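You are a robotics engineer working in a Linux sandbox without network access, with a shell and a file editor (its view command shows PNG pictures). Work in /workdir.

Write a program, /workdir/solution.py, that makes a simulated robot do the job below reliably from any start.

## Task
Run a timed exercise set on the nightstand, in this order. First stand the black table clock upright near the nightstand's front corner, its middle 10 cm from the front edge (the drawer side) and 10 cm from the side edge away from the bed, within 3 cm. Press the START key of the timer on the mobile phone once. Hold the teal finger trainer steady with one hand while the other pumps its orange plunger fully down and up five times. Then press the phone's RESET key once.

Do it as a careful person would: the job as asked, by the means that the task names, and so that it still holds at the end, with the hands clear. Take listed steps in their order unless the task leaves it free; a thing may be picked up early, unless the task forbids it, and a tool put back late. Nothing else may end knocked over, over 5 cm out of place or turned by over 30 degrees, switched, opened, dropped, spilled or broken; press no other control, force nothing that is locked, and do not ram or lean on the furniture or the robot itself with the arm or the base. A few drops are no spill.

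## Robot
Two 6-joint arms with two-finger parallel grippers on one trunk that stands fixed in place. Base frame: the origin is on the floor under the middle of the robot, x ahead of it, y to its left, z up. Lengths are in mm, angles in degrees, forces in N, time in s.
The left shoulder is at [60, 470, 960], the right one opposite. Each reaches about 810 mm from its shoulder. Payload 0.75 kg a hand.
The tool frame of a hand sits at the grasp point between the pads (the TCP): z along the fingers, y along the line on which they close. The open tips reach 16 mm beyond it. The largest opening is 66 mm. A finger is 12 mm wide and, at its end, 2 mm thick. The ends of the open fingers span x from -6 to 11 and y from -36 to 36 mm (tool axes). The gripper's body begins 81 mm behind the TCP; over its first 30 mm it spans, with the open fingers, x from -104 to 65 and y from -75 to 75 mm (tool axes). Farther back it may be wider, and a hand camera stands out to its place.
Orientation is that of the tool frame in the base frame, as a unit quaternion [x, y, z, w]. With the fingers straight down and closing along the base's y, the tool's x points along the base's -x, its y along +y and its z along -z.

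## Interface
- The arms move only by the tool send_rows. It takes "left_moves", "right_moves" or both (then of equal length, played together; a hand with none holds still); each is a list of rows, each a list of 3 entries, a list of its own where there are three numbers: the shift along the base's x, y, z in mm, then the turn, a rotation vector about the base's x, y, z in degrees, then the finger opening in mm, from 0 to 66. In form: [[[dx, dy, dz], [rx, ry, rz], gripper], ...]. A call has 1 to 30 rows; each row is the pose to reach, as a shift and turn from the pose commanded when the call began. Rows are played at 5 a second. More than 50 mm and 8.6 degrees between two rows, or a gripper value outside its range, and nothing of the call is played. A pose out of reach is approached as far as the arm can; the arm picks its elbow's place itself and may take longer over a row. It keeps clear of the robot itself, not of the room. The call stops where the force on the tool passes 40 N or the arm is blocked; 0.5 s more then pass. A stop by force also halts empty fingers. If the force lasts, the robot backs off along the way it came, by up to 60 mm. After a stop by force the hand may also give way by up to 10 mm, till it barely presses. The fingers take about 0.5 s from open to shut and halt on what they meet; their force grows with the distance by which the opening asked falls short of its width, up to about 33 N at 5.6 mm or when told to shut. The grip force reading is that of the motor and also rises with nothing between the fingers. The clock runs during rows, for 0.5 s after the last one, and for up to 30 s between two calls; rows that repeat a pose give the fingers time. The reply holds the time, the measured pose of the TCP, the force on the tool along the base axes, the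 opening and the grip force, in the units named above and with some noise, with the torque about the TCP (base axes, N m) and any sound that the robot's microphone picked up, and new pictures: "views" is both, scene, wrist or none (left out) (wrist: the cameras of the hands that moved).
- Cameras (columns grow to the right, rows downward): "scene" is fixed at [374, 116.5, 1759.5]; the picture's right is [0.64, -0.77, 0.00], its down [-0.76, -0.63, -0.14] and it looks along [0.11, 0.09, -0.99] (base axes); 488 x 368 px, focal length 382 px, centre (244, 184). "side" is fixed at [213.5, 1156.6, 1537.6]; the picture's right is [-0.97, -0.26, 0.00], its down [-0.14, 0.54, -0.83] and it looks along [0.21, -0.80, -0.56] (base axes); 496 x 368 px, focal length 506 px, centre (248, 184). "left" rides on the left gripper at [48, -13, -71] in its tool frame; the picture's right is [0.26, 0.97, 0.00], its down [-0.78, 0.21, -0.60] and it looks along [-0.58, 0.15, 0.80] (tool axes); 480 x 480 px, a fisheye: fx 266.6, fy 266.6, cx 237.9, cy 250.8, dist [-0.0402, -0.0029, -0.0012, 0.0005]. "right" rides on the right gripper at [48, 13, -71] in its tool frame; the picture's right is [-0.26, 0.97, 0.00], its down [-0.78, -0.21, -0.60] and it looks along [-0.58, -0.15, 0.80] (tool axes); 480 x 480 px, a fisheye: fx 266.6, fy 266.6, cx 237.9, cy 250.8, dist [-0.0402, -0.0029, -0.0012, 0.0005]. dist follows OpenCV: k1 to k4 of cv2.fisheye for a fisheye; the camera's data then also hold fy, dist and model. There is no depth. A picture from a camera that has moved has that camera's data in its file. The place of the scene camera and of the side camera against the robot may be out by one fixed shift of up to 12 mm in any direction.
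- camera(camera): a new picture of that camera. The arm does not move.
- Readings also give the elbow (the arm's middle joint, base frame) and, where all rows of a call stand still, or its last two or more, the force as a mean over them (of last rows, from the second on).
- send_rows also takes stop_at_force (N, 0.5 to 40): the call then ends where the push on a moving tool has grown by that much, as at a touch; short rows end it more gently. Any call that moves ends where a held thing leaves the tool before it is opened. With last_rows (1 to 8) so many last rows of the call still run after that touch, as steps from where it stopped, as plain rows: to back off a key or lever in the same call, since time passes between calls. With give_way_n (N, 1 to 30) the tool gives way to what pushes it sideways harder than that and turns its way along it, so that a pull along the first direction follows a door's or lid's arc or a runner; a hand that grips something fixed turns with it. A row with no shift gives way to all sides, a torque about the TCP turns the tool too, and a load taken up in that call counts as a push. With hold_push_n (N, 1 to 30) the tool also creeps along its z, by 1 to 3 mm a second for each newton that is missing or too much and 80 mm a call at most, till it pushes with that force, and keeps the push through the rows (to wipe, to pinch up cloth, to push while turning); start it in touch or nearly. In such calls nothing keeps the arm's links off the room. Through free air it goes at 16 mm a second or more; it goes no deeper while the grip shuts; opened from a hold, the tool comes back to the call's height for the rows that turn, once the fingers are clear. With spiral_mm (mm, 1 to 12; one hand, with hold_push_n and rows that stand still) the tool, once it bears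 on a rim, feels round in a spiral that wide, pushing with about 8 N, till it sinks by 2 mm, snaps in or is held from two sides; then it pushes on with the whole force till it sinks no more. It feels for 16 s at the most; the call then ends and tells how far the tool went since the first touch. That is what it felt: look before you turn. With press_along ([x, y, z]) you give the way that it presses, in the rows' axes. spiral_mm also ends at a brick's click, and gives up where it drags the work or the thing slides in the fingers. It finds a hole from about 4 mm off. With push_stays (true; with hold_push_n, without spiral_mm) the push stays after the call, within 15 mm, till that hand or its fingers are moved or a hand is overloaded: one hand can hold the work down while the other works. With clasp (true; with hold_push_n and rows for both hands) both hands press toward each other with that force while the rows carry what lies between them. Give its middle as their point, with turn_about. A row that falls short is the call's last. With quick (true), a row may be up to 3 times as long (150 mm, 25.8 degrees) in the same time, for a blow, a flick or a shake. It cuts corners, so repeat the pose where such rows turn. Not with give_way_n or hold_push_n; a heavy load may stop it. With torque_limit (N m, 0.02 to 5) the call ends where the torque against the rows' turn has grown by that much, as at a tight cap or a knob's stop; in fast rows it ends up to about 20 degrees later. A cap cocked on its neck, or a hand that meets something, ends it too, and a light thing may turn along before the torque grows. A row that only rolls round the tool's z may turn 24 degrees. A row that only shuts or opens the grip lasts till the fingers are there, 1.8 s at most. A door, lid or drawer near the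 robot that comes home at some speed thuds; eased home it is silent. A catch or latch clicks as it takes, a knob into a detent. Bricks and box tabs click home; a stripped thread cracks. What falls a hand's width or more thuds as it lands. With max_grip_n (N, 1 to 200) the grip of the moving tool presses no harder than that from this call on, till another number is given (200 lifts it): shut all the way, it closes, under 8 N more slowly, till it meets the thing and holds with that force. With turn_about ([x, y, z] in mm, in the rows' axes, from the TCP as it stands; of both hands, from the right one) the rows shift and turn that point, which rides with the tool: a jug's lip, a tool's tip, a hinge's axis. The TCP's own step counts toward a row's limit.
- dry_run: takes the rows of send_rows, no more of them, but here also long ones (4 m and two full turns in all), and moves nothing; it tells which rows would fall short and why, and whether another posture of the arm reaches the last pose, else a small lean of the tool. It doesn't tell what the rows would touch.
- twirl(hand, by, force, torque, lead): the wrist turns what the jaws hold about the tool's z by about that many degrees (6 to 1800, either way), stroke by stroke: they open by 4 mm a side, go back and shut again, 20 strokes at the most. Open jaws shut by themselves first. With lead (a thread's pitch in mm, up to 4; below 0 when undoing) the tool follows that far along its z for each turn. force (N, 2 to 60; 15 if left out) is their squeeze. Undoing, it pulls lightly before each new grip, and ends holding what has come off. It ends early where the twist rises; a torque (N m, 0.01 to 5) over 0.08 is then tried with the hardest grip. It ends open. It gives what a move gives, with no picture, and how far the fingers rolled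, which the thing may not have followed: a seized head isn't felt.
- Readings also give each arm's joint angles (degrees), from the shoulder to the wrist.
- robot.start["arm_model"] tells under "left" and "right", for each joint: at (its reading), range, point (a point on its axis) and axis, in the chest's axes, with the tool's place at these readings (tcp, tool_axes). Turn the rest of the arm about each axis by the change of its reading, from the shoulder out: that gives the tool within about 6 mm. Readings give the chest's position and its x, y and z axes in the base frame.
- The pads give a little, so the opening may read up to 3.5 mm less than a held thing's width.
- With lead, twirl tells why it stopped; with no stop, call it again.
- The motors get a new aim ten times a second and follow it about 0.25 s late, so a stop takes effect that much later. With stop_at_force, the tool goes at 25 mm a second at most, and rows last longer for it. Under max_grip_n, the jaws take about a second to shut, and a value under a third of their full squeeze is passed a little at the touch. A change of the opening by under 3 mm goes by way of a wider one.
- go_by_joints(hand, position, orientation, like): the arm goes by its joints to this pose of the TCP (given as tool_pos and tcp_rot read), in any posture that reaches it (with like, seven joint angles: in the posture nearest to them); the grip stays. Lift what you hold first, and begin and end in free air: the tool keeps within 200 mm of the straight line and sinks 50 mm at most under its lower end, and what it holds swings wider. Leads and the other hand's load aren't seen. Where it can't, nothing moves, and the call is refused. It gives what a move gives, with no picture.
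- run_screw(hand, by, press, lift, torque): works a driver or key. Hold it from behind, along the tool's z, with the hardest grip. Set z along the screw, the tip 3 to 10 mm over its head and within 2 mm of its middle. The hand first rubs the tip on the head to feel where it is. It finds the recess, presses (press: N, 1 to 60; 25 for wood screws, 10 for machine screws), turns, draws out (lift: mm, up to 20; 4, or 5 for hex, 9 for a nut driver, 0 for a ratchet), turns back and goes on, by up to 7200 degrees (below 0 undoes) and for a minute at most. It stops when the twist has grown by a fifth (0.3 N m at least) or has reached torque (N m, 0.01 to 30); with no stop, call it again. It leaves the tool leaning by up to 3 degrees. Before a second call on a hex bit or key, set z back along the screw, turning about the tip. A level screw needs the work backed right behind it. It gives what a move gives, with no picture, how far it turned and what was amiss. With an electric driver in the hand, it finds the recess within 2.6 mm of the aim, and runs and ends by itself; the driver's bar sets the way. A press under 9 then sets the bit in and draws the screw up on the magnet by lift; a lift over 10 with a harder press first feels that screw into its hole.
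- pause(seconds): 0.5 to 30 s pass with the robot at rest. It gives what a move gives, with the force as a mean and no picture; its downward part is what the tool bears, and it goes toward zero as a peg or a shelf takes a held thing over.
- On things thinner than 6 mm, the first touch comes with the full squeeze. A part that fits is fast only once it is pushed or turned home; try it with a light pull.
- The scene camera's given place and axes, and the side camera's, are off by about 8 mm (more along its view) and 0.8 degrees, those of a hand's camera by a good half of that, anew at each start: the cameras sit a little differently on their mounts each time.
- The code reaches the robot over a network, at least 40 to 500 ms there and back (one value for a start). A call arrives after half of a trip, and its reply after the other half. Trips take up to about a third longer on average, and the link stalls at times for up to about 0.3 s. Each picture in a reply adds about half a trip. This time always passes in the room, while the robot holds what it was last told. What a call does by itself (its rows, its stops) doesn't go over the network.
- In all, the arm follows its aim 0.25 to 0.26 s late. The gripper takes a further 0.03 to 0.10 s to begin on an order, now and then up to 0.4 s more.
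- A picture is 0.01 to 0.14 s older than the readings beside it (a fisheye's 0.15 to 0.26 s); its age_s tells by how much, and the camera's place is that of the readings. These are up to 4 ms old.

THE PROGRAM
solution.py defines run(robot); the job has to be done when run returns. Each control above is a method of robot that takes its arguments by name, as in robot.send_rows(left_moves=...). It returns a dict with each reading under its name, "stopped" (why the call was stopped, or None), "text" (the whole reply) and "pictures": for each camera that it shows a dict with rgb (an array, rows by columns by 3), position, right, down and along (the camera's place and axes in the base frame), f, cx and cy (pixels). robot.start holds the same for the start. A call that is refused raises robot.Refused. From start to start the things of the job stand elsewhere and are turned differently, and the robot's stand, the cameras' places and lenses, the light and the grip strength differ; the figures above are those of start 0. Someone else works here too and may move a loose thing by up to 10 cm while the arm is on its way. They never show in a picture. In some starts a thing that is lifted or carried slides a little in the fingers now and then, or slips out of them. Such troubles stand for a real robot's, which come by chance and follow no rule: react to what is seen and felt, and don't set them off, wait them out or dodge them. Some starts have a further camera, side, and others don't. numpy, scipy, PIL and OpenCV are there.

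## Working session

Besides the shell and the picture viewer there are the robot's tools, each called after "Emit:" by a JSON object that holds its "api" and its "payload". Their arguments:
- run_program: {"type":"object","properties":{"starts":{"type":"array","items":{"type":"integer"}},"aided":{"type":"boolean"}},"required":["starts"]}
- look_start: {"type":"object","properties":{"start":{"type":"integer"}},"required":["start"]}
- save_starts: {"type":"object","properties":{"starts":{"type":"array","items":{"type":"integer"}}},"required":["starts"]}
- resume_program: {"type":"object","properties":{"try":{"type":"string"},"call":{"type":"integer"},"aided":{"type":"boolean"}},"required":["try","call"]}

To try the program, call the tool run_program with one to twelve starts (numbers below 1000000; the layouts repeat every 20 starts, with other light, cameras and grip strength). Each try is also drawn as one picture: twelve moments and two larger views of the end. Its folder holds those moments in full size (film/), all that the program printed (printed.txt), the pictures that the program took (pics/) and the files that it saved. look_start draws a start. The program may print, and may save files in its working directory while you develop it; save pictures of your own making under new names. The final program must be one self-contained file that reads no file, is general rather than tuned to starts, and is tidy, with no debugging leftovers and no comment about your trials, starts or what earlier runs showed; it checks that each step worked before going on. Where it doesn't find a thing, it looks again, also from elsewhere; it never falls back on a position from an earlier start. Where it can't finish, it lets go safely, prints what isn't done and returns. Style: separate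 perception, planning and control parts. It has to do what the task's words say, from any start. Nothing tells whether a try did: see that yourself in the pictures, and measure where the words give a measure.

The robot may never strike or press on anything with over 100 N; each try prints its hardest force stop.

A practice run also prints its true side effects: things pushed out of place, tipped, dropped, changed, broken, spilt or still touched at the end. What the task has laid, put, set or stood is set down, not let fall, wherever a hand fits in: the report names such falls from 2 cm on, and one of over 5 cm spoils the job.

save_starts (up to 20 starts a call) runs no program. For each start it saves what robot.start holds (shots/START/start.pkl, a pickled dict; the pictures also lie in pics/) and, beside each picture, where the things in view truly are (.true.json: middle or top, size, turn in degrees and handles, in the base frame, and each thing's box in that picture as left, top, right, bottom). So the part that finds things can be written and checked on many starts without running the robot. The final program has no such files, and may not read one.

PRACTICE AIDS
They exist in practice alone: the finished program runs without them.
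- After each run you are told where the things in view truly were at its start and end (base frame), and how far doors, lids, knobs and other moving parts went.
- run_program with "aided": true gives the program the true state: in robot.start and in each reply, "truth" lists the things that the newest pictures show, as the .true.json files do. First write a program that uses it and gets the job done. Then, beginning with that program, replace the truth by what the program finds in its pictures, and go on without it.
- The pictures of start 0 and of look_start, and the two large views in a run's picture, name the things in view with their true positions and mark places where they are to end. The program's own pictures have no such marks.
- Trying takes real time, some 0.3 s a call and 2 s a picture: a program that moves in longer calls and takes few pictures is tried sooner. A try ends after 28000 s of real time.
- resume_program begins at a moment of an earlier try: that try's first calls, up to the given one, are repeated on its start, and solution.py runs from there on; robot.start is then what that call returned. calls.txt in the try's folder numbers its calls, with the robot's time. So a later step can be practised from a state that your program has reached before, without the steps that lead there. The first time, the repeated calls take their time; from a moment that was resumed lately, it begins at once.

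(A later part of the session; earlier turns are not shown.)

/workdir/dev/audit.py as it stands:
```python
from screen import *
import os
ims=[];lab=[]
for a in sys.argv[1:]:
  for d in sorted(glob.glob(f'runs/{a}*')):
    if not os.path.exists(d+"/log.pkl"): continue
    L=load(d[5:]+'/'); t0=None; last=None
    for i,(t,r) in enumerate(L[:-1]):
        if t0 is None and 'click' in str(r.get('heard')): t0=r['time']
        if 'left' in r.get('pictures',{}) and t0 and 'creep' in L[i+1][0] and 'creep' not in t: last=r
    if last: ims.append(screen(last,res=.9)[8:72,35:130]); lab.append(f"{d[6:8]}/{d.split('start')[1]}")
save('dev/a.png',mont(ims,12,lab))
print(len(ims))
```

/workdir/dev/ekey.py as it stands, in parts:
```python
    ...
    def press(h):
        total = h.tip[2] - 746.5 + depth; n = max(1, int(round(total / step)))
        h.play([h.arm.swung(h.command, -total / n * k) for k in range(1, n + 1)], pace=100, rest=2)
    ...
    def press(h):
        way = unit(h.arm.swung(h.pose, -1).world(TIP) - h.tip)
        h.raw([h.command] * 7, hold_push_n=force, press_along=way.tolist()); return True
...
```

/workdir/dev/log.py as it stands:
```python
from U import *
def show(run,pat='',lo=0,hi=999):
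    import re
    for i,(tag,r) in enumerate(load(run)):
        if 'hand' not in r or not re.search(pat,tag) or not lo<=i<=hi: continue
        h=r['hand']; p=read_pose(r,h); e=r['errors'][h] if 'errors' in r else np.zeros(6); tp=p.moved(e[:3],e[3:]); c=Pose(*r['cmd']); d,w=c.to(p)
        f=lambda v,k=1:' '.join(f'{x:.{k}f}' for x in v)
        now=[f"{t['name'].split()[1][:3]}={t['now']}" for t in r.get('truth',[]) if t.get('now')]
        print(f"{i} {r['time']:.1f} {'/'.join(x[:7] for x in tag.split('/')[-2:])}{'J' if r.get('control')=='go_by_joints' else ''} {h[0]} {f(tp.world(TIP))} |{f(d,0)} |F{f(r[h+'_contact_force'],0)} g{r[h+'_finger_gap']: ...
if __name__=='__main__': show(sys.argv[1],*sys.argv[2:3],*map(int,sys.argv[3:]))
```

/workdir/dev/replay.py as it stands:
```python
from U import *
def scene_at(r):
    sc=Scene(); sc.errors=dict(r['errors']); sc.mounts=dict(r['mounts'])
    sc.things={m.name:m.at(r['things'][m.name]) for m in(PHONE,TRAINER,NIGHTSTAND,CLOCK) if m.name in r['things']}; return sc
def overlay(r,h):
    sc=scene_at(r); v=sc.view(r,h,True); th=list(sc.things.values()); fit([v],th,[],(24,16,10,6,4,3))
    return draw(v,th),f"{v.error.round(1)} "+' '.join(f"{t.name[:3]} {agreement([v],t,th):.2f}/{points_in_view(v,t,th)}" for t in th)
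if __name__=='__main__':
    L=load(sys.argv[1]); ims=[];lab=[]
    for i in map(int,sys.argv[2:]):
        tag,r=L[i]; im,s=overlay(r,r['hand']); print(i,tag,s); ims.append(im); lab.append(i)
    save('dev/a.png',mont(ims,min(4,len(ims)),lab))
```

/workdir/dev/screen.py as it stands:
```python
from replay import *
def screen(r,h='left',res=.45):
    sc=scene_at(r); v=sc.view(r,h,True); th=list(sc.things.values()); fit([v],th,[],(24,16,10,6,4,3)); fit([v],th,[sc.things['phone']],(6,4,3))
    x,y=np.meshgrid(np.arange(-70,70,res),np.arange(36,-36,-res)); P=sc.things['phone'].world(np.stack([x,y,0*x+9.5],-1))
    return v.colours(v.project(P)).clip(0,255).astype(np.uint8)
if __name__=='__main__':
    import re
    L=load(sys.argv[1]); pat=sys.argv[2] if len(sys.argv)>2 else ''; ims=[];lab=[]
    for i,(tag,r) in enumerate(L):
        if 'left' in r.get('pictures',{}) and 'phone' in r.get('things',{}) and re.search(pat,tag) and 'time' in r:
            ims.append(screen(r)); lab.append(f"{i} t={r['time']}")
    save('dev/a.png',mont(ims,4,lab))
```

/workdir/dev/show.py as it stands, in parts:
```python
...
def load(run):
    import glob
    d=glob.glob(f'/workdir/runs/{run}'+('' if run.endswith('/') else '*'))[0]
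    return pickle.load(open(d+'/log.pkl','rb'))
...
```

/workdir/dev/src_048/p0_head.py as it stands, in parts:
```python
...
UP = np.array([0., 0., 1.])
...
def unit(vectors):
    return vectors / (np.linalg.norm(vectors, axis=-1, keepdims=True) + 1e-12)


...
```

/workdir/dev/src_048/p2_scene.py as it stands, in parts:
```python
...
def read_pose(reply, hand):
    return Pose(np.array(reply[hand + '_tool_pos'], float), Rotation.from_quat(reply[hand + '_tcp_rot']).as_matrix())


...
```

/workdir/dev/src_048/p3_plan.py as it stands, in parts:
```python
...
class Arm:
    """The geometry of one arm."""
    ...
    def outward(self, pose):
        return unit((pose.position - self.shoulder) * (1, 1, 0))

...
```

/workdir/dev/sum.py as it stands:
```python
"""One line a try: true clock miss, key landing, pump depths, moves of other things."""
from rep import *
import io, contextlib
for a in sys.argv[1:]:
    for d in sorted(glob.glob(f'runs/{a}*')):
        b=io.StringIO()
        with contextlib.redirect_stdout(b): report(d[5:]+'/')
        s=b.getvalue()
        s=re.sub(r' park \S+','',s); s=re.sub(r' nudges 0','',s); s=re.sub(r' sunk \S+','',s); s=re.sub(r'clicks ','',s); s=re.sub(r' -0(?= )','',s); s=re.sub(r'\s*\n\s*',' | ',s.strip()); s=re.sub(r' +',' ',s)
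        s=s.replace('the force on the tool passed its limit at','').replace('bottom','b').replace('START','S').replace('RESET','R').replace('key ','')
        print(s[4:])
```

Emit:
{"api": "run_program", "payload": {"starts": [140,141,142,143,144,145,146,147,148,149,150,151], "aided": true}}

```text
start 140: the program ran to its end; ended at 207 s after 103 calls; force stops 0; side effects: none; picture: runs/050_start140/film.png
truly, at the start (base frame, mm): table clock middle [538.0, -73.0, 802.0], turned -149.0 degrees; nightstand top top [559.0, 262.0, 735.0], turned -135.0 degrees; phone start key middle [600.0, 102.0, 745.0], slid to -0.0 (shut 0.0, open 1.0); finger press trainer middle [503.0, 47.0, 752.0], turned -123.0 degrees; trainer plunger middle [503.0, 47.0, 788.0], slid to -0.0 (shut 0.0, open 15.0); phone reset key middle [620.0, 121.0, 745.0], slid to -0.0 (shut 0.0, open 1.0); mobile phone middle [573.0, 149.0, 740.0], turned -45.0 degrees; bedside lamp switch middle [708.0, 197.0, 782.0], slid to -0.0 (shut 0.0, open 4.0); bedside lamp middle [799.0, 177.0, 1132.0], turned -135.0 degrees
truly, at the end (base frame, mm): table clock middle [404.0, 133.0, 802.0], turned -138.0 degrees; nightstand top top [559.0, 262.0, 735.0], turned -135.0 degrees; phone start key middle [600.0, 102.0, 745.0], slid to -0.0 (shut 0.0, open 1.0); finger press trainer middle [503.0, 48.0, 752.0], turned -123.0 degrees; trainer plunger middle [503.0, 48.0, 788.0], slid to -0.0 (shut 0.0, open 15.0); phone reset key middle [620.0, 121.0, 745.0], slid to -0.0 (shut 0.0, open 1.0)
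truly, parts that move: phone start key slides from 0 (shut) to 1 (open) mm: -0 at the start, -0 to 1 on the way, -0 at the end; trainer plunger slides from 0 (shut) to 15 (open) mm: -0 at the start, -0 to 15 on the way, -0 at the end; phone reset key slides from 0 (shut) to 1 (open) mm: -0 at the start, -0 to 1 on the way, -0 at the end; bedside lamp switch slides from 0 (shut) to 4 (open) mm: -0 at the start, -0 to -0 on the way, -0 at the end; top nightstand drawer slides from 0 (shut) to 330 (open) mm: 0 at the start, 0 to 0 on the way, 0 at the end

start 141: the program ran to its end; ended at 222 s after 119 calls; force stops 0; side effects: none; picture: runs/050_start141/film.png
truly, at the start (base frame, mm): table clock middle [551.0, 15.0, 802.0], turned -149.0 degrees; nightstand top top [523.0, 297.0, 735.0], turned -135.0 degrees; finger press trainer middle [433.0, 47.0, 752.0], turned -131.0 degrees; trainer plunger middle [433.0, 47.0, 788.0], slid to -0.0 (shut 0.0, open 15.0); mobile phone middle [537.0, 184.0, 740.0], turned -45.0 degrees; bedside lamp switch middle [673.0, 232.0, 782.0], slid to -0.0 (shut 0.0, open 4.0); bedside lamp middle [764.0, 212.0, 1132.0], turned -135.0 degrees
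truly, at the end (base frame, mm): table clock middle [366.0, 167.0, 802.0], turned -135.0 degrees; nightstand top top [523.0, 297.0, 735.0], turned -135.0 degrees; finger press trainer middle [433.0, 47.0, 752.0], turned -131.0 degrees; trainer plunger middle [433.0, 47.0, 788.0], slid to -0.0 (shut 0.0, open 15.0); phone reset key middle [584.0, 157.0, 745.0], slid to -0.0 (shut 0.0, open 1.0); mobile phone middle [537.0, 184.0, 740.0], turned -45.0 degrees
truly, parts that move: trainer plunger slides from 0 (shut) to 15 (open) mm: -0 at the start, -0 to 15 on the way, -0 at the end; bedside lamp switch slides from 0 (shut) to 4 (open) mm: -0 at the start, -0 to -0 on the way, -0 at the end; phone start key slides from 0 (shut) to 1 (open) mm: -0 at the start, -0 to 1 on the way, -0 at the end; phone reset key slides from 0 (shut) to 1 (open) mm: -0 at the start, -0 to 1 on the way, -0 at the end; top nightstand drawer slides from 0 (shut) to 330 (open) mm: 0 at the start, 0 to 0 on the way, 0 at the end

start 142: the program ran to its end; ended at 205 s after 107 calls; force stops 0; side effects: none; picture: runs/050_start142/film.png
truly, at the start (base frame, mm): table clock middle [525.0, -50.0, 802.0], turned -149.0 degrees; nightstand top top [523.0, 297.0, 735.0], turned -135.0 degrees; phone start key middle [565.0, 137.0, 745.0], slid to -0.0 (shut 0.0, open 1.0); finger press trainer middle [444.0, 65.0, 752.0], turned 127.0 degrees; trainer plunger middle [444.0, 65.0, 788.0], slid to -0.0 (shut 0.0, open 15.0); phone reset key middle [584.0, 157.0, 745.0], slid to -0.0 (shut 0.0, open 1.0); mobile phone middle [537.0, 184.0, 740.0], turned -45.0 degrees; bedside lamp switch middle [673.0, 232.0, 782.0], slid to -0.0 (shut 0.0, open 4.0);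 bedside lamp middle [764.0, 212.0, 1132.0], turned -135.0 degrees; top nightstand drawer middle [586.0, 253.0, 600.0], slid to 0.0 (shut 0.0, open 330.0)
truly, at the end (base frame, mm): table clock middle [368.0, 168.0, 802.0], turned -136.0 degrees; nightstand top top [523.0, 297.0, 735.0], turned -135.0 degrees; phone start key middle [565.0, 137.0, 745.0], slid to -0.0 (shut 0.0, open 1.0); finger press trainer middle [444.0, 65.0, 752.0], turned 127.0 degrees; trainer plunger middle [444.0, 65.0, 788.0], slid to -0.0 (shut 0.0, open 15.0); phone reset key middle [585.0, 157.0, 745.0], slid to -0.0 (shut 0.0, open 1.0)
truly, parts that move: phone start key slides from 0 (shut) to 1 (open) mm: -0 at the start, -0 to 1 on the way, -0 at the end; trainer plunger slides from 0 (shut) to 15 (open) mm: -0 at the start, -0 to 15 on the way, -0 at the end; phone reset key slides from 0 (shut) to 1 (open) mm: -0 at the start, -0 to 1 on the way, -0 at the end; bedside lamp switch slides from 0 (shut) to 4 (open) mm: -0 at the start, -0 to -0 on the way, -0 at the end; top nightstand drawer slides from 0 (shut) to 330 (open) mm: 0 at the start, 0 to 0 on the way, 0 at the end

start 143: the program ran to its end; ended at 278 s after 143 calls; force stops 0; side effects: none; picture: runs/050_start143/film.png
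truly, at the start (base frame, mm): table clock middle [560.0, -72.0, 802.0], turned -149.0 degrees; nightstand top top [523.0, 226.0, 735.0], turned -135.0 degrees; phone start key middle [565.0, 66.0, 745.0], slid to -0.0 (shut 0.0, open 1.0); finger press trainer middle [463.0, 1.0, 752.0], turned 120.0 degrees; trainer plunger middle [463.0, 1.0, 788.0], slid to -0.0 (shut 0.0, open 15.0); phone reset key middle [584.0, 86.0, 745.0], slid to -0.0 (shut 0.0, open 1.0); mobile phone middle [537.0, 113.0, 740.0], turned -45.0 degrees; bedside lamp switch middle [673.0, 161.0, 782.0], slid to -0.0 (shut 0.0, open 4.0); bedside lamp middle [764.0, 141.0, 1132.0], turned -135.0 degrees
truly, at the end (base frame, mm): table clock middle [368.0, 109.0, 802.0], turned -148.0 degrees; nightstand top top [523.0, 226.0, 735.0], turned -135.0 degrees; phone start key middle [564.0, 66.0, 745.0], slid to -0.0 (shut 0.0, open 1.0); finger press trainer middle [463.0, 1.0, 752.0], turned 120.0 degrees; trainer plunger middle [463.0, 1.0, 788.0], slid to -0.0 (shut 0.0, open 15.0); phone reset key middle [584.0, 86.0, 745.0], slid to -0.0 (shut 0.0, open 1.0); mobile phone middle [537.0, 113.0, 740.0], turned -45.0 degrees
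truly, parts that move: phone start key slides from 0 (shut) to 1 (open) mm: -0 at the start, -0 to 1 on the way, -0 at the end; trainer plunger slides from 0 (shut) to 15 (open) mm: -0 at the start, -0 to 15 on the way, -0 at the end; phone reset key slides from 0 (shut) to 1 (open) mm: -0 at the start, -0 to 1 on the way, -0 at the end; bedside lamp switch slides from 0 (shut) to 4 (open) mm: -0 at the start, -0 to -0 on the way, -0 at the end; top nightstand drawer slides from 0 (shut) to 330 (open) mm: 0 at the start, 0 to 0 on the way, 0 at the end
Setback: the timer did not follow the START key.

start 144: the program ran to its end; ended at 236 s after 112 calls; force stops 0; side effects: none; picture: runs/050_start144/film.png
truly, at the start (base frame, mm): table clock middle [521.0, -42.0, 802.0], turned -149.0 degrees; nightstand top top [523.0, 297.0, 735.0], turned -135.0 degrees; phone start key middle [565.0, 137.0, 745.0], slid to -0.0 (shut 0.0, open 1.0); finger press trainer middle [452.0, 47.0, 752.0], turned 119.0 degrees; trainer plunger middle [452.0, 47.0, 788.0], slid to -0.0 (shut 0.0, open 15.0); mobile phone middle [537.0, 184.0, 740.0], turned -45.0 degrees; bedside lamp switch middle [673.0, 232.0, 782.0], slid to -0.0 (shut 0.0, open 4.0); bedside lamp middle [764.0, 212.0, 1132.0], turned -135.0 degrees; top nightstand drawer middle [586.0, 253.0, 600.0], slid to 0.0 (shut 0.0, open 330.0)
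truly, at the end (base frame, mm): table clock middle [368.0, 170.0, 802.0], turned -134.0 degrees; nightstand top top [523.0, 297.0, 735.0], turned -135.0 degrees; phone start key middle [564.0, 137.0, 745.0], slid to -0.0 (shut 0.0, open 1.0); finger press trainer middle [452.0, 48.0, 752.0], turned 119.0 degrees; trainer plunger middle [452.0, 48.0, 788.0], slid to -0.0 (shut 0.0, open 15.0)
truly, parts that move: phone start key slides from 0 (shut) to 1 (open) mm: -0 at the start, -0 to 1 on the way, -0 at the end; trainer plunger slides from 0 (shut) to 15 (open) mm: -0 at the start, -0 to 15 on the way, -0 at the end; bedside lamp switch slides from 0 (shut) to 4 (open) mm: -0 at the start, -0 to -0 on the way, -0 at the end; top nightstand drawer slides from 0 (shut) to 330 (open) mm: 0 at the start, 0 to 0 on the way, 0 at the end; phone reset key slides from 0 (shut) to 1 (open) mm: -0 at the start, -0 to 1 on the way, -0 at the end

start 145: the program ran to its end; ended at 188 s after 104 calls; force stops 0; side effects: none; picture: runs/050_start145/film.png
truly, at the start (base frame, mm): table clock middle [605.0, -39.0, 802.0], turned -149.0 degrees; nightstand top top [594.0, 297.0, 735.0], turned -135.0 degrees; phone start key middle [635.0, 137.0, 745.0], slid to -0.0 (shut 0.0, open 1.0); finger press trainer middle [499.0, 42.0, 752.0], turned -27.0 degrees; trainer plunger middle [499.0, 42.0, 788.0], slid to -0.0 (shut 0.0, open 15.0); phone reset key middle [655.0, 157.0, 745.0], slid to -0.0 (shut 0.0, open 1.0)
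truly, at the end (base frame, mm): table clock middle [434.0, 163.0, 802.0], turned -129.0 degrees; nightstand top top [594.0, 297.0, 735.0], turned -135.0 degrees; phone start key middle [635.0, 137.0, 745.0], slid to -0.0 (shut 0.0, open 1.0); finger press trainer middle [498.0, 42.0, 752.0], turned -27.0 degrees; trainer plunger middle [498.0, 42.0, 788.0], slid to -0.0 (shut 0.0, open 15.0); phone reset key middle [655.0, 157.0, 745.0], slid to -0.0 (shut 0.0, open 1.0)
truly, parts that move: phone start key slides from 0 (shut) to 1 (open) mm: -0 at the start, -0 to 1 on the way, -0 at the end; trainer plunger slides from 0 (shut) to 15 (open) mm: -0 at the start, -0 to 15 on the way, -0 at the end; phone reset key slides from 0 (shut) to 1 (open) mm: -0 at the start, -0 to 1 on the way, -0 at the end; bedside lamp switch slides from 0 (shut) to 4 (open) mm: -0 at the start, -0 to -0 on the way, -0 at the end; top nightstand drawer slides from 0 (shut) to 330 (open) mm: 0 at the start, 0 to 0 on the way, 0 at the end

start 146: the program ran to its end; ended at 197 s after 106 calls; force stops 0; side effects: none; picture: runs/050_start146/film.png
truly, at the start (base frame, mm): table clock middle [464.0, -13.0, 802.0], turned -149.0 degrees; nightstand top top [488.0, 332.0, 735.0], turned -135.0 degrees; phone start key middle [529.0, 172.0, 745.0], slid to -0.0 (shut 0.0, open 1.0); finger press trainer middle [404.0, 93.0, 752.0], turned 148.0 degrees; trainer plunger middle [404.0, 93.0, 788.0], slid to -0.0 (shut 0.0, open 15.0); phone reset key middle [549.0, 192.0, 745.0], slid to -0.0 (shut 0.0, open 1.0); mobile phone middle [502.0, 219.0, 740.0], turned -45.0 degrees; bedside lamp switch middle [638.0, 267.0, 782.0], slid to -0.0 (shut 0.0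, open 4.0); bedside lamp middle [728.0, 248.0, 1132.0], turned -135.0 degrees
truly, at the end (base frame, mm): table clock middle [335.0, 212.0, 802.0], turned -121.0 degrees; nightstand top top [488.0, 332.0, 735.0], turned -135.0 degrees; phone start key middle [529.0, 172.0, 745.0], slid to -0.0 (shut 0.0, open 1.0); finger press trainer middle [404.0, 93.0, 752.0], turned 148.0 degrees; trainer plunger middle [404.0, 93.0, 788.0], slid to -0.0 (shut 0.0, open 15.0); phone reset key middle [549.0, 192.0, 745.0], slid to -0.0 (shut 0.0, open 1.0); mobile phone middle [502.0, 219.0, 740.0], turned -45.0 degrees
truly, parts that move: phone start key slides from 0 (shut) to 1 (open) mm: -0 at the start, -0 to 1 on the way, -0 at the end; trainer plunger slides from 0 (shut) to 15 (open) mm: -0 at the start, -0 to 15 on the way, -0 at the end; phone reset key slides from 0 (shut) to 1 (open) mm: -0 at the start, -0 to 1 on the way, -0 at the end; bedside lamp switch slides from 0 (shut) to 4 (open) mm: -0 at the start, -0 to -0 on the way, -0 at the end; top nightstand drawer slides from 0 (shut) to 330 (open) mm: 0 at the start, 0 to 0 on the way, 0 at the end

start 147: the program ran to its end; ended at 202 s after 103 calls; force stops 0; side effects: none; picture: runs/050_start147/film.png
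truly, at the start (base frame, mm): table clock middle [560.0, -1.0, 802.0], turned -149.0 degrees; nightstand top top [523.0, 297.0, 735.0], turned -135.0 degrees; phone start key middle [565.0, 137.0, 745.0], slid to -0.0 (shut 0.0, open 1.0); finger press trainer middle [456.0, 56.0, 752.0], turned -103.0 degrees; trainer plunger middle [456.0, 56.0, 788.0], slid to -0.0 (shut 0.0, open 15.0); phone reset key middle [584.0, 157.0, 745.0], slid to -0.0 (shut 0.0, open 1.0); mobile phone middle [537.0, 184.0, 740.0], turned -45.0 degrees; bedside lamp switch middle [673.0, 232.0, 782.0], slid to -0.0 (shut 0.0, open 4.0)
truly, at the end (base frame, mm): table clock middle [369.0, 169.0, 802.0], turned -125.0 degrees; nightstand top top [523.0, 297.0, 735.0], turned -135.0 degrees; phone start key middle [565.0, 137.0, 745.0], slid to -0.0 (shut 0.0, open 1.0); finger press trainer middle [456.0, 56.0, 752.0], turned -103.0 degrees; trainer plunger middle [456.0, 56.0, 788.0], slid to -0.0 (shut 0.0, open 15.0); phone reset key middle [585.0, 157.0, 745.0], slid to -0.0 (shut 0.0, open 1.0)
truly, parts that move: phone start key slides from 0 (shut) to 1 (open) mm: -0 at the start, -0 to 1 on the way, -0 at the end; trainer plunger slides from 0 (shut) to 15 (open) mm: -0 at the start, -0 to 15 on the way, -0 at the end; phone reset key slides from 0 (shut) to 1 (open) mm: -0 at the start, -0 to 1 on the way, -0 at the end; bedside lamp switch slides from 0 (shut) to 4 (open) mm: -0 at the start, -0 to -0 on the way, -0 at the end; top nightstand drawer slides from 0 (shut) to 330 (open) mm: 0 at the start, 0 to 0 on the way, 0 at the end

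start 148: the program ran to its end; ended at 252 s after 112 calls; force stops 0; side effects: none; picture: runs/050_start148/film.png
truly, at the start (base frame, mm): table clock middle [537.0, -34.0, 802.0], turned -149.0 degrees; nightstand top top [523.0, 297.0, 735.0], turned -135.0 degrees; phone start key middle [565.0, 137.0, 745.0], slid to -0.0 (shut 0.0, open 1.0); finger press trainer middle [460.0, 62.0, 752.0], turned -76.0 degrees; trainer plunger middle [460.0, 62.0, 788.0], slid to -0.0 (shut 0.0, open 15.0); phone reset key middle [584.0, 157.0, 745.0], slid to -0.0 (shut 0.0, open 1.0); mobile phone middle [537.0, 184.0, 740.0], turned -45.0 degrees; bedside lamp switch middle [673.0, 232.0, 782.0], slid to -0.0 (shut 0.0, open 4.0); bedside lamp middle [764.0, 212.0, 1132.0], turned -135.0 degrees
truly, at the end (base frame, mm): table clock middle [367.0, 164.0, 802.0], turned -136.0 degrees; nightstand top top [523.0, 297.0, 735.0], turned -135.0 degrees; phone start key middle [564.0, 137.0, 745.0], slid to -0.0 (shut 0.0, open 1.0); finger press trainer middle [459.0, 62.0, 752.0], turned -76.0 degrees; trainer plunger middle [459.0, 62.0, 788.0], slid to -0.0 (shut 0.0, open 15.0); phone reset key middle [584.0, 157.0, 745.0], slid to -0.0 (shut 0.0, open 1.0); mobile phone middle [537.0, 184.0, 740.0], turned -45.0 degrees
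truly, parts that move: phone start key slides from 0 (shut) to 1 (open) mm: -0 at the start, -0 to 1 on the way, -0 at the end; trainer plunger slides from 0 (shut) to 15 (open) mm: -0 at the start, -0 to 15 on the way, -0 at the end; phone reset key slides from 0 (shut) to 1 (open) mm: -0 at the start, -0 to 1 on the way, -0 at the end; bedside lamp switch slides from 0 (shut) to 4 (open) mm: -0 at the start, -0 to -0 on the way, -0 at the end; top nightstand drawer slides from 0 (shut) to 330 (open) mm: 0 at the start, 0 to 0 on the way, 0 at the end

start 149: the program ran to its end; ended at 221 s after 103 calls; force stops 0; side effects: none; picture: runs/050_start149/film.png
truly, at the start (base frame, mm): table clock middle [543.0, -61.0, 802.0], turned -149.0 degrees; nightstand top top [559.0, 262.0, 735.0], turned -135.0 degrees; phone start key middle [600.0, 101.0, 745.0], slid to -0.0 (shut 0.0, open 1.0); finger press trainer middle [473.0, 15.0, 752.0], turned 152.0 degrees; trainer plunger middle [473.0, 15.0, 788.0], slid to -0.0 (shut 0.0, open 15.0); phone reset key middle [620.0, 121.0, 745.0], slid to -0.0 (shut 0.0, open 1.0); mobile phone middle [573.0, 148.0, 740.0], turned -45.0 degrees
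truly, at the end (base frame, mm): table clock middle [401.0, 135.0, 802.0], turned -139.0 degrees; nightstand top top [559.0, 262.0, 735.0], turned -135.0 degrees; phone start key middle [600.0, 101.0, 745.0], slid to -0.0 (shut 0.0, open 1.0); finger press trainer middle [473.0, 15.0, 752.0], turned 152.0 degrees; trainer plunger middle [473.0, 15.0, 788.0], slid to -0.0 (shut 0.0, open 15.0); phone reset key middle [620.0, 121.0, 745.0], slid to -0.0 (shut 0.0, open 1.0)
truly, parts that move: phone start key slides from 0 (shut) to 1 (open) mm: -0 at the start, -0 to 1 on the way, -0 at the end; trainer plunger slides from 0 (shut) to 15 (open) mm: -0 at the start, -0 to 15 on the way, -0 at the end; phone reset key slides from 0 (shut) to 1 (open) mm: -0 at the start, -0 to 1 on the way, -0 at the end; bedside lamp switch slides from 0 (shut) to 4 (open) mm: -0 at the start, -0 to -0 on the way, -0 at the end; top nightstand drawer slides from 0 (shut) to 330 (open) mm: 0 at the start, 0 to 0 on the way, 0 at the end

start 150: the program ran to its end; ended at 215 s after 103 calls; force stops 0; side effects: none; picture: runs/050_start150/film.png
truly, at the start (base frame, mm): table clock middle [556.0, -20.0, 802.0], turned -149.0 degrees; nightstand top top [523.0, 297.0, 735.0], turned -135.0 degrees; phone start key middle [565.0, 137.0, 745.0], slid to -0.0 (shut 0.0, open 1.0); finger press trainer middle [428.0, 62.0, 752.0], turned -42.0 degrees; trainer plunger middle [428.0, 62.0, 788.0], slid to -0.0 (shut 0.0, open 15.0); phone reset key middle [584.0, 157.0, 745.0], slid to -0.0 (shut 0.0, open 1.0); mobile phone middle [537.0, 184.0, 740.0], turned -45.0 degrees; bedside lamp switch middle [673.0, 232.0, 782.0], slid to -0.0 (shut 0.0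, open 4.0); bedside lamp middle [764.0, 212.0, 1132.0], turned -135.0 degrees
truly, at the end (base frame, mm): table clock middle [365.0, 168.0, 802.0], turned -135.0 degrees; nightstand top top [523.0, 297.0, 735.0], turned -135.0 degrees; finger press trainer middle [428.0, 62.0, 752.0], turned -42.0 degrees; trainer plunger middle [428.0, 62.0, 788.0], slid to -0.0 (shut 0.0, open 15.0); mobile phone middle [537.0, 184.0, 740.0], turned -45.0 degrees
truly, parts that move: phone start key slides from 0 (shut) to 1 (open) mm: -0 at the start, -0 to 1 on the way, -0 at the end; trainer plunger slides from 0 (shut) to 15 (open) mm: -0 at the start, -0 to 15 on the way, -0 at the end; phone reset key slides from 0 (shut) to 1 (open) mm: -0 at the start, -0 to 1 on the way, -0 at the end; bedside lamp switch slides from 0 (shut) to 4 (open) mm: -0 at the start, -0 to -0 on the way, -0 at the end; top nightstand drawer slides from 0 (shut) to 330 (open) mm: 0 at the start, 0 to 0 on the way, 0 at the end

start 151: the program ran to its end; ended at 221 s after 110 calls; force stops 0; side effects: none; picture: runs/050_start151/film.png
truly, at the start (base frame, mm): table clock middle [513.0, 23.0, 802.0], turned -149.0 degrees; nightstand top top [488.0, 332.0, 735.0], turned -135.0 degrees; phone start key middle [529.0, 172.0, 745.0], slid to -0.0 (shut 0.0, open 1.0); finger press trainer middle [409.0, 82.0, 752.0], turned 132.0 degrees; trainer plunger middle [409.0, 82.0, 788.0], slid to -0.0 (shut 0.0, open 15.0); phone reset key middle [549.0, 192.0, 745.0], slid to -0.0 (shut 0.0, open 1.0); bedside lamp switch middle [638.0, 267.0, 782.0], slid to -0.0 (shut 0.0, open 4.0); mobile phone middle [502.0, 219.0, 740.0], turned -45.0 degrees; bedside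 lamp middle [728.0, 247.0, 1132.0], turned -135.0 degrees; top nightstand drawer middle [551.0, 288.0, 600.0], slid to 0.0 (shut 0.0, open 330.0)
truly, at the end (base frame, mm): table clock middle [331.0, 206.0, 802.0], turned -129.0 degrees; nightstand top top [488.0, 332.0, 735.0], turned -135.0 degrees; phone start key middle [529.0, 172.0, 745.0], slid to -0.0 (shut 0.0, open 1.0); finger press trainer middle [408.0, 82.0, 752.0], turned 132.0 degrees; trainer plunger middle [408.0, 82.0, 788.0], slid to -0.0 (shut 0.0, open 15.0); phone reset key middle [549.0, 192.0, 745.0], slid to -0.0 (shut 0.0, open 1.0); mobile phone middle [502.0, 219.0, 740.0], turned -45.0 degrees
truly, parts that move: phone start key slides from 0 (shut) to 1 (open) mm: -0 at the start, -0 to 1 on the way, -0 at the end; trainer plunger slides from 0 (shut) to 15 (open) mm: -0 at the start, -0 to 15 on the way, -0 at the end; phone reset key slides from 0 (shut) to 1 (open) mm: -0 at the start, -0 to 1 on the way, -0 at the end; bedside lamp switch slides from 0 (shut) to 4 (open) mm: -0 at the start, -0 to -0 on the way, -0 at the end; top nightstand drawer slides from 0 (shut) to 330 (open) mm: 0 at the start, 0 to 0 on the way, 0 at the end
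```

```bash
cd /workdir; python dev/sum.py 050; python dev/log.py 050_start143/ 'press_key' | cut -c1-150 | head -60; python dev/audit.py 050
```

```text
start140/ maxF 28@pump | S 1+0 at[-1.1 -0.5 -0. ] 7s 0.8->1.0 bar False | R 1+0 at[-1.7 0.6 -0.6] 17s 0.8->1.0 bar True | pump 11.4 13.7 15 15 15 15 15 15 b 784.1 holdFz 11..14 z 769 done 42s
start141/ maxF 25@<lamb | S 1+0 at[-0.1 0.9 -1.7] 25s 0.6->1.0 bar False | R 1+0 at[ 0. -0. -1.4] 32s 0.7->1.0 bar True | pump 14.3 15 15 15 15 15 15 b 782.3 holdFz 13..15 z 769 done 37s
start142/ maxF 24@pump | S 1+0 at[0.1 1. 0.3] 17s 0.8->1.0 bar False | R 1+0 at[ 0. -0.5 0.3] 7s 0.7->1.0 bar True | pump 13.2 15 15 15 15 15 15 b 784.6 holdFz 14..15 z 769 done 40s
start143/ maxF 27@swing | S 2+0 at[-1.1 -1.2 -0.5] 16s 0.8->1.0 bar True | S 1+0 at[-1.4 -0. -0.4] 16s 0.6->1.0 bar False | R 1+0 at[-3.6 -1.3 -0.1] 23s 0.7->1.0 bar True | pump 12 13.9 15 15 15 15 15 15 b 784.3 holdFz 15..17 z 769 done 106s
start144/ maxF 26@pump | S 1+0 at[ 0.4 0.2 -0.4] 20s 0.6->1.0 bar False | R 1+0 at[-1.5 0.7 -0.9] 20s 0.6->1.0 bar True | pump 11.5 14.4 15 15 15 15 15 15 b 783.4 holdFz 12..14 z 769 done 44s
start145/ maxF 30@swing | S 1+0 at[ 0.6 0.5 -0.4] 9s 0.6->1.0 bar False | R 1+0 at[-1.5 -1.4 -0.4] 14s 0.6->1.0 bar True | pump 13.6 14.9 15 15 15 15 15 b 783.7 holdFz 13..14 z 769 done 38s
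start146/ maxF 26@sink | S 1+0 at[ 0.8 -0.9 -0.1] 23s 0.7->1.0 bar False | R 1+0 at[-0.3 0.6 0.3] 9s 0.6->1.0 bar True | pump 15 15 15 15 15 15 b 785.1 holdFz 14..15 z 769 done 35s
start147/ maxF 25@sink | S 1+0 at[-2.5 0.6 -0.2] 12s 0.7->1.0 bar False | R 1+0 at[-1.1 -0.4 -0.3] 7s 0.7->1.0 bar True | pump 13.2 15 15 15 15 15 15 15 b 783.7 holdFz 12..14 z 770 done 40s
start148/ maxF 25@pump | S 1+0 at[-0.1 -0.2 -0.4] 26s 0.6->1.0 bar False | R 1+0 at[-0. 1.1 -0.3] 18s 0.8->1.0 bar True | pump 12.1 14.8 15 14.7 15 15 15 b 783.4 holdFz 11..14 z 769 done 44s
start149/ maxF 25@steer | S 1+0 at[-1.4 -2.6 -0.2] 13s 0.7->1.0 bar False | R 1+0 at[-1.6 -0. 0.1] 13s 0.6->1.0 bar True | pump 11.5 14.3 15 15 15 15 14.9 b 784.4 holdFz 13..16 z 769 done 42s
start150/ maxF 24@hover | S 1+0 at[-0.3 0.4 -0.1] 12s 0.7->1.0 bar False | R 1+0 at[-0.1 -1.2 0. ] 12s 0.6->1.0 bar True | pump 15 15 15 15 15 15 b 785.0 holdFz 13..15 z 769 done 40s
start151/ maxF 22@sink | S 1+0 at[-0.8 1.5 0.1] 15s 0.8->1.0 bar False | R 1+0 at[-2.3 0.6 -0.2] 22s 0.7->1.0 bar True | pump 15 15 15 15 15 15 b 784.0 holdFz 12..15 z 769 done 38s
44 89.9 hover/travelJ l 492.5 129.2 942.5 |-3 5 -9 |F-11 11 1 g66    
45 91.3 travel/send_ro l 494.5 127.2 943.6 |-1 3 -8 |F-4 4 3 g0    P
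46 93.2 hover/send_ro l 546.7 86.2 829.8 |-2 5 -9 |F-13 10 3 g0    P
47 94.8 hover/send_ro l 566.9 70.9 778.2 |-2 5 -8 |F-16 14 5 g0    P
48 96.2 steer/send_ro l 568.9 66.9 778.3 |-1 4 -9 |F-16 16 4 g0    P
49 97.6 creep/send_ro l 564.5 70.8 762.7 |0 3 -4 |F2 -2 3 g0    
50 98.6 creep/send_ro l 561.0 73.3 748.8 |-0 3 -5 |F-6 6 3 g0    
51 100.9 creep/wait l 560.6 73.4 748.5 |-1 3 -6 |F-5 6 4 g0    
52 103.2 creep/wait l 560.2 73.4 747.9 |-1 3 -6 |F-4 6 5 g0    
53 105.5 creep/wait l 559.9 73.5 747.4 |-1 3 -7 |F-5 5 4 g0    
54 107.8 creep/wait l 559.8 73.4 746.9 |-1 3 -7 |F-3 6 3 g0  sta=0.1   
55 110.0 creep/wait l 559.7 73.4 746.6 |-1 3 -8 |F-4 4 4 g0  sta=0.3   
56 112.3 creep/wait l 559.6 73.4 746.4 |-1 3 -8 |F-2 4 4 g0  sta=0.5   
57 114.6 creep/wait l 559.3 73.2 746.0 |-2 3 -8 |F-2 1 4 g0 click, click sta=0.8   
58 121.4 creep/wait l 559.4 73.0 745.6 |-2 3 -9 |F-1 2 4 g0  sta=1.0   
59 122.5 flick/send_ro l 569.5 63.4 800.2 |-7 6 -34 |F17 -16 -7 g0    
60 123.8 press_k/send_ro l 565.3 67.9 778.4 |-5 6 -9 |F-9 7 6 g0    P
71 144.2 hover/travelJ l 493.6 128.0 942.5 |-2 5 -9 |F-11 9 -0 g66    
72 145.6 travel/send_ro l 494.0 127.4 942.4 |-2 4 -9 |F-10 10 0 g0    P
73 147.5 hover/send_ro l 545.1 83.4 830.2 |-5 3 -9 |F-13 12 4 g0    P
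74 149.1 hover/send_ro l 566.2 67.6 778.7 |-3 3 -8 |F-16 14 4 g0    P
75 150.4 steer/send_ro l 568.7 66.7 778.5 |-3 3 -8 |F-17 14 4 g0    P
76 151.8 creep/send_ro l 564.5 70.9 761.9 |-1 3 -4 |F3 -2 4 g0    
77 152.8 creep/send_ro l 560.4 72.9 748.6 |-2 2 -6 |F-6 6 6 g0    
78 155.1 creep/wait l 560.4 72.8 748.2 |-2 2 -6 |F-6 4 5 g0    
79 157.4 creep/wait l 560.2 72.8 747.5 |-2 2 -7 |F-5 5 5 g0    
80 159.7 creep/wait l 560.0 72.8 747.0 |-2 2 -7 |F-4 5 4 g0    
81 162.0 creep/wait l 559.9 72.9 746.7 |-2 2 -8 |F-4 4 4 g0    
82 164.3 creep/wait l 559.9 72.8 746.5 |-2 2 -8 |F-4 4 4 g0  sta=0.2   
83 166.6 creep/wait l 559.9 72.8 746.3 |-2 2 -8 |F-3 4 4 g0  sta=0.4   
84 168.9 creep/wait l 560.2 72.8 746.1 |-2 2 -8 |F-2 3 4 g0 click sta=0.6   
85 175.7 creep/wait l 560.2 72.8 745.6 |-2 2 -9 |F-2 3 3 g0  sta=1.0   
86 176.7 flick/send_ro l 572.8 61.6 797.0 |-5 4 -37 |F14 -12 -7 g0    
87 178.1 press_k/send_ro l 569.0 65.0 778.3 |-3 2 -9 |F-16 14 5 g0    P
116 229.6 hover/travelJ l 513.7 139.1 926.1 |-1 -1 -25 |F14 -12 -2 g0    
117 230.6 travel/send_ro l 513.5 139.4 925.9 |-2 -0 -25 |F12 -11 -3 g0    P
118 232.6 hover/send_ro l 567.0 102.8 830.0 |-3 3 -9 |F-15 14 2 g0    P
119 234.1 hover/send_ro l 586.8 88.7 776.4 |-3 3 -10 |F-17 15 4 g0    P
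120 235.4 creep/send_ro l 582.7 91.7 761.6 |-2 1 -7 |F-4 3 4 g0    
121 236.5 creep/send_ro l 579.3 93.8 750.3 |-3 1 -7 |F-5 3 3 g0    
122 238.8 creep/wait l 578.9 94.1 749.7 |-3 1 -7 |F-5 4 5 g0    
123 241.1 creep/wait l 578.6 94.2 749.2 |-3 1 -8 |F-4 4 4 g0    
124 243.3 creep/wait l 578.5 94.7 748.5 |-3 2 -9 |F-6 5 5 g0    
125 245.6 creep/wait l 578.4 94.9 748.0 |-3 2 -9 |F-5 3 4 g0    
126 247.9 creep/wait l 578.1 95.0 747.5 |-4 2 -10 |F-5 3 4 g0    
127 250.2 creep/wait l 578.1 95.1 747.1 |-4 2 -10 |F-4 2 4 g0    
128 252.5 creep/wait l 578.2 95.0 746.9 |-4 2 -10 |F-4 2 3 g0  res=0.2   
129 254.8 creep/wait l 578.1 95.1 746.7 |-4 2 -10 |F-4 2 4 g0  res=0.4   
130 257.1 creep/wait l 578.0 95.1 746.5 |-4 2 -11 |F-2 2 4 g0  res=0.6   
131 259.4 creep/wait l 578.0 95.1 746.4 |-4 2 -11 |F-2 3 4 g0 click res=0.7   
132 266.2 creep/wait l 577.9 95.2 746.0 |-4 2 -11 |F-2 2 3 g0  res=1.0   
133 267.2 flick/send_ro l 589.3 85.8 799.5 |-8 5 -38 |F3 -3 -8 g0    
134 268.6 press_k/send_ro l 586.2 89.3 776.6 |-5 3 -10 |F-16 13 4 g0    P
12
```

View /workdir/dev/a.png

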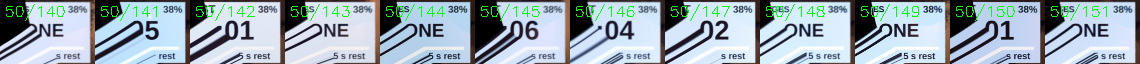

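```bash
cd /workdir; cat > dev/tpress.py <<'E'
"""Table of all creep presses: clicks and the forces round the touch."""
from replay import *
import os,pickle
def now(r,name):
    v=[t['now'] for t in r.get('truth',[]) if name in t['name']]; return v[0] if v else None
rows=[]
for d in sorted(glob.glob('runs/0[2-9]*')):
    if d<'runs/028' or not os.path.exists(d+'/log.pkl'): continue
    L=load(d[5:]+'/'); arm=Arm(L[0][1],'left') if 'arm_model' in L[0][1] else None
    i=0
    while i<len(L):
        if 'wait' in L[i][0] and ('creep' in L[i][0] or 'keys' in L[i][0]):
            j=i
            while j+1<len(L) and ('wait' in L[j+1][0] or 'creep/swing' in L[j+1][0]): j+=1
            ck=[(k,str(L[k][1].get('heard')).count('click')) for k in range(i,j+1)]
            first=[k for k,n in ck if n]
            if first and j+1<len(L):
                k=first[0]; r=L[k][1]; p=read_pose(r,'left')
                out=unit((p.position-(60,470,0))*(1,1,0)) if arm is None else arm.outward(p); side=np.cross(UP,out); B=np.array([out,side,UP])
                F=lambda a,b: B@np.mean([L[m][1]['left_contact_force'] for m in range(max(a,i-1),min(b,j)+1)],0)
                T=B@np.mean([L[m][1]['left_wrist_torque'] for m in range(max(k-2,i-1),k+1)],0)
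                z=B@p.axes[:,2]; y=p.axes[:,1]
                rows.append(dict(run=d[5:],k=k,n=sum(n for _,n in ck),rel=str(L[j+1][1].get('heard')).count('click'),quick=bool(L[j+1][1]['kw'].get('quick')),before=F(k-2,k-1),at=F(k,k),end=F(j,j),park=F(i-1,i),T=T,z=z,y=y[2],
                    t=r['time']-L[i-1][1]['time'],nudge=sum('swing' in L[m][0] for m in range(i,j+1)),pause=r['control']=='pause',depth=now(L[j][1],'start') or now(L[j][1],'reset')))
            i=j
        i+=1
pickle.dump(rows,open('dev/press.pkl','wb'))
E
python dev/tpress.py; cat > dev/tpress2.py <<'E'
import pickle,numpy as np
np.set_printoptions(precision=1,suppress=True)
R=pickle.load(open('dev/press.pkl','rb'))
for name,S in (('real',[r for r in R if r['run'][:3] not in('048','046')]),('exp',[r for r in R if r['run'][:3] in('048','046')])):
    print(name,len(S),'double',sum(r['n']>1 for r in S),'release',sum(r['rel']>0 for r in S))
    for key in('park','before','at','end','T','z'):
        a=np.array([r[key] for r in S]); print('  ',key,np.round(a.mean(0),2).tolist(),np.round(a.std(0),2).tolist())
    for r in [r for r in S if r['n']>1 or (name=='real' and r['rel'])][:25]: print('   ',r['run'],r['k'],r['n'],r['rel'],r['park'],r['before'],r['at'],r['end'],'z',np.round(r['z'],2).tolist(),'y %.2f t %.0f nudge %d'%(r['y'],r['t'],r['nudge']),r['pause'])
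E
python dev/tpress2.py
```

```text
real 259 double 2 release 5
   park [-3.91, 0.02, 4.58] [5.63, 0.62, 0.6]
   before [-3.59, 0.04, 3.86] [2.75, 0.48, 0.74]
   at [-3.21, 0.11, 3.73] [2.26, 0.59, 0.78]
   end [-2.73, 0.07, 3.83] [1.65, 0.59, 0.95]
   T [-0.0, 0.08, 0.0] [0.04, 0.15, 0.02]
   z [0.49, 0.0, -0.87] [0.06, 0.04, 0.04]
    037_start79 62 1 1 [ 1.  -0.6  4.3] [-3.1 -0.4  3.5] [-3.2 -0.6  3.3] [-3.   0.1  3.4] z [0.46, -0.04, -0.89] y -0.09 t 16 nudge 0 False
    037_start86 102 1 1 [-9.8  0.1  3.4] [-4.9 -0.2  2.9] [-4.9 -0.9  4.2] [-3.8 -0.4  2.5] z [0.43, 0.02, -0.9] y 0.03 t 22 nudge 0 False
    044_start102 62 1 1 [-8.  -0.2  4. ] [-3.8 -0.4  3.4] [-2.6  0.1  2.9] [-2.5 -1.1  3.2] z [0.44, -0.03, -0.9] y -0.06 t 19 nudge 0 False
    045_start24 62 2 0 [4.1 0.1 4.4] [-1.3 -0.5  3.3] [-0.9  0.3  3.4] [-8.8  1.   3.3] z [0.46, 0.01, -0.89] y -0.01 t 18 nudge 0 False
    047_start119 102 1 1 [-9.5 -0.2  4.3] [-3.5  0.2  2.9] [-2.1  0.1  3.8] [-1.9  0.3  3.2] z [0.47, -0.03, -0.88] y -0.09 t 26 nudge 0 True
    047_start122 97 1 1 [-14.8   0.1   4.3] [-6.4  0.5  3. ] [-4.7 -0.4  3.3] [-3.7  0.6  2.9] z [0.45, -0.02, -0.89] y -0.05 t 19 nudge 0 True
    050_start143 57 2 0 [-7.8  0.9  3.5] [-4.7  1.2  4.4] [-2.2 -0.7  3.8] [-2.3  0.7  4.4] z [0.56, 0.05, -0.83] y 0.13 t 16 nudge 0 True
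exp 258 double 0 release 23
   park [-4.23, -0.04, 4.33] [5.38, 0.62, 0.51]
   before [-4.29, -0.03, 4.11] [4.4, 0.61, 0.63]
   at [-3.6, -0.01, 3.87] [2.88, 0.63, 0.76]
   end [-3.09, -0.0, 4.06] [2.07, 0.56, 0.78]
   T [-0.0, 0.03, 0.0] [0.05, 0.18, 0.02]
   z [0.47, 0.0, -0.88] [0.01, 0.0, 0.0]
```

```bash
cd /workdir; ls runs/050_start143 runs/050_start143/pics | head -40; sed -n 55,62p runs/050_start143/calls.txt | cut -c1-400; cat runs/050_start143/pics/$(ls runs/050_start143/pics | grep json | grep -v true | sed -n 12p); cat dev/audit.py dev/counter.py dev/replay.py
```

```text
runs/050_start143:
calls.txt
film
film.png
log.pkl
pics
printed.txt
solution.py

runs/050_start143/pics:
000_left.json
000_left.png
000_right.json
000_right.png
000_scene.json
000_scene.png
000_side.json
000_side.png
002_left.json
002_left.png
003_left.json
003_left.png
006_right.json
006_right.png
007_right.json
007_right.png
014_scene.json
014_scene.png
015_right.json
015_right.png
016_left.json
016_left.png
017_side.json
017_side.png
020_right.json
020_right.png
021_right.json
021_right.png
025_right.json
025_right.png
55 110.0 s pause
56 112.3 s pause
57 114.6 s pause
58 121.4 s pause
59 122.5 s send_rows
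60 123.8 s send_rows
61 126.0 s send_rows
62 128.1 s go_by_joints
{"position": [583.4, 1191.0, 2120.9], "right": [-0.9806, 0.1961, 0.0], "down": [0.152, 0.7599, -0.632], "along": [-0.1239, -0.6198, -0.7749], "f": 505.5, "cx": 248.0, "cy": 184.0, "age_s": 0.058}from screen import *
import os
ims=[];lab=[]
for a in sys.argv[1:]:
  for d in sorted(glob.glob(f'runs/{a}*')):
    if not os.path.exists(d+"/log.pkl"): continue
    L=load(d[5:]+'/'); t0=None; last=None
    for i,(t,r) in enumerate(L[:-1]):
        if t0 is None and 'click' in str(r.get('heard')): t0=r['time']
        if 'left' in r.get('pictures',{}) and t0 and 'creep' in L[i+1][0] and 'creep' not in t: last=r
    if last: ims.append(screen(last,res=.9)[8:72,35:130]); lab.append(f"{d[6:8]}/{d.split('start')[1]}")
save('dev/a.png',mont(ims,12,lab))
print(len(ims))
from replay import *
def faces(run):
    """Rectified side faces of the trainer after the last stroke, best view for each."""
    L=load(run); last=max([i for i,(t,r) in enumerate(L) if 'pump' in t] or [0]); out={}
    for i,(t,r) in enumerate(L):
        if i<=last: continue
        for c in r.get('pictures',{}):
            sc=scene_at(r if 'trainer' in r.get('things',{}) else L[last][1]); v=sc.view(r,c,c in HANDS); th=list(sc.things.values()); tr=sc.things['trainer']
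            for s in (-1,1):
                n=yawed(tr.pose[2])@(s,0,0); mid=tr.world((37*s,0,18)); e=v.pose()[0]-mid; q=unit(e)@n*v.focal/np.linalg.norm(e)
                if q>out.get(s,(0.1,))[0] and v.usable[v.index(v.project(mid))]: out[s]=(q,v,th,tr)
    ims=[]
    for s,(q,v,th,tr) in out.items():
        align(v,th); fit([v],th,[tr],(6,4,3))
        y,z=np.meshgrid(np.arange(-30,30,.4)*s,np.arange(38,-2,-.4)); im=v.colours(v.project(tr.world(np.stack([0*y+37*s,y,z],-1))))
        ims.append((255*((im-im.min())/(np.percentile(im,99)-im.min())).clip(0,1)**.7).astype(np.uint8))
    return ims
if __name__=='__main__':
    ims=[];lab=[]
    for a in sys.argv[1:]:
        for d in sorted(glob.glob(f'runs/{a}*')):
            for im in faces(d[5:]+'/'): ims.append(im); lab.append(d.split('start')[1])
    save('dev/a.png',mont(ims,6,lab))
from U import *
def scene_at(r):
    sc=Scene(); sc.errors=dict(r['errors']); sc.mounts=dict(r['mounts'])
    sc.things={m.name:m.at(r['things'][m.name]) for m in(PHONE,TRAINER,NIGHTSTAND,CLOCK) if m.name in r['things']}; return sc
def overlay(r,h):
    sc=scene_at(r); v=sc.view(r,h,True); th=list(sc.things.values()); fit([v],th,[],(24,16,10,6,4,3))
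    return draw(v,th),f"{v.error.round(1)} "+' '.join(f"{t.name[:3]} {agreement([v],t,th):.2f}/{points_in_view(v,t,th)}" for t in th)
if __name__=='__main__':
    L=load(sys.argv[1]); ims=[];lab=[]
    for i in map(int,sys.argv[2:]):
        tag,r=L[i]; im,s=overlay(r,r['hand']); print(i,tag,s); ims.append(im); lab.append(i)
    save('dev/a.png',mont(ims,min(4,len(ims)),lab))
```

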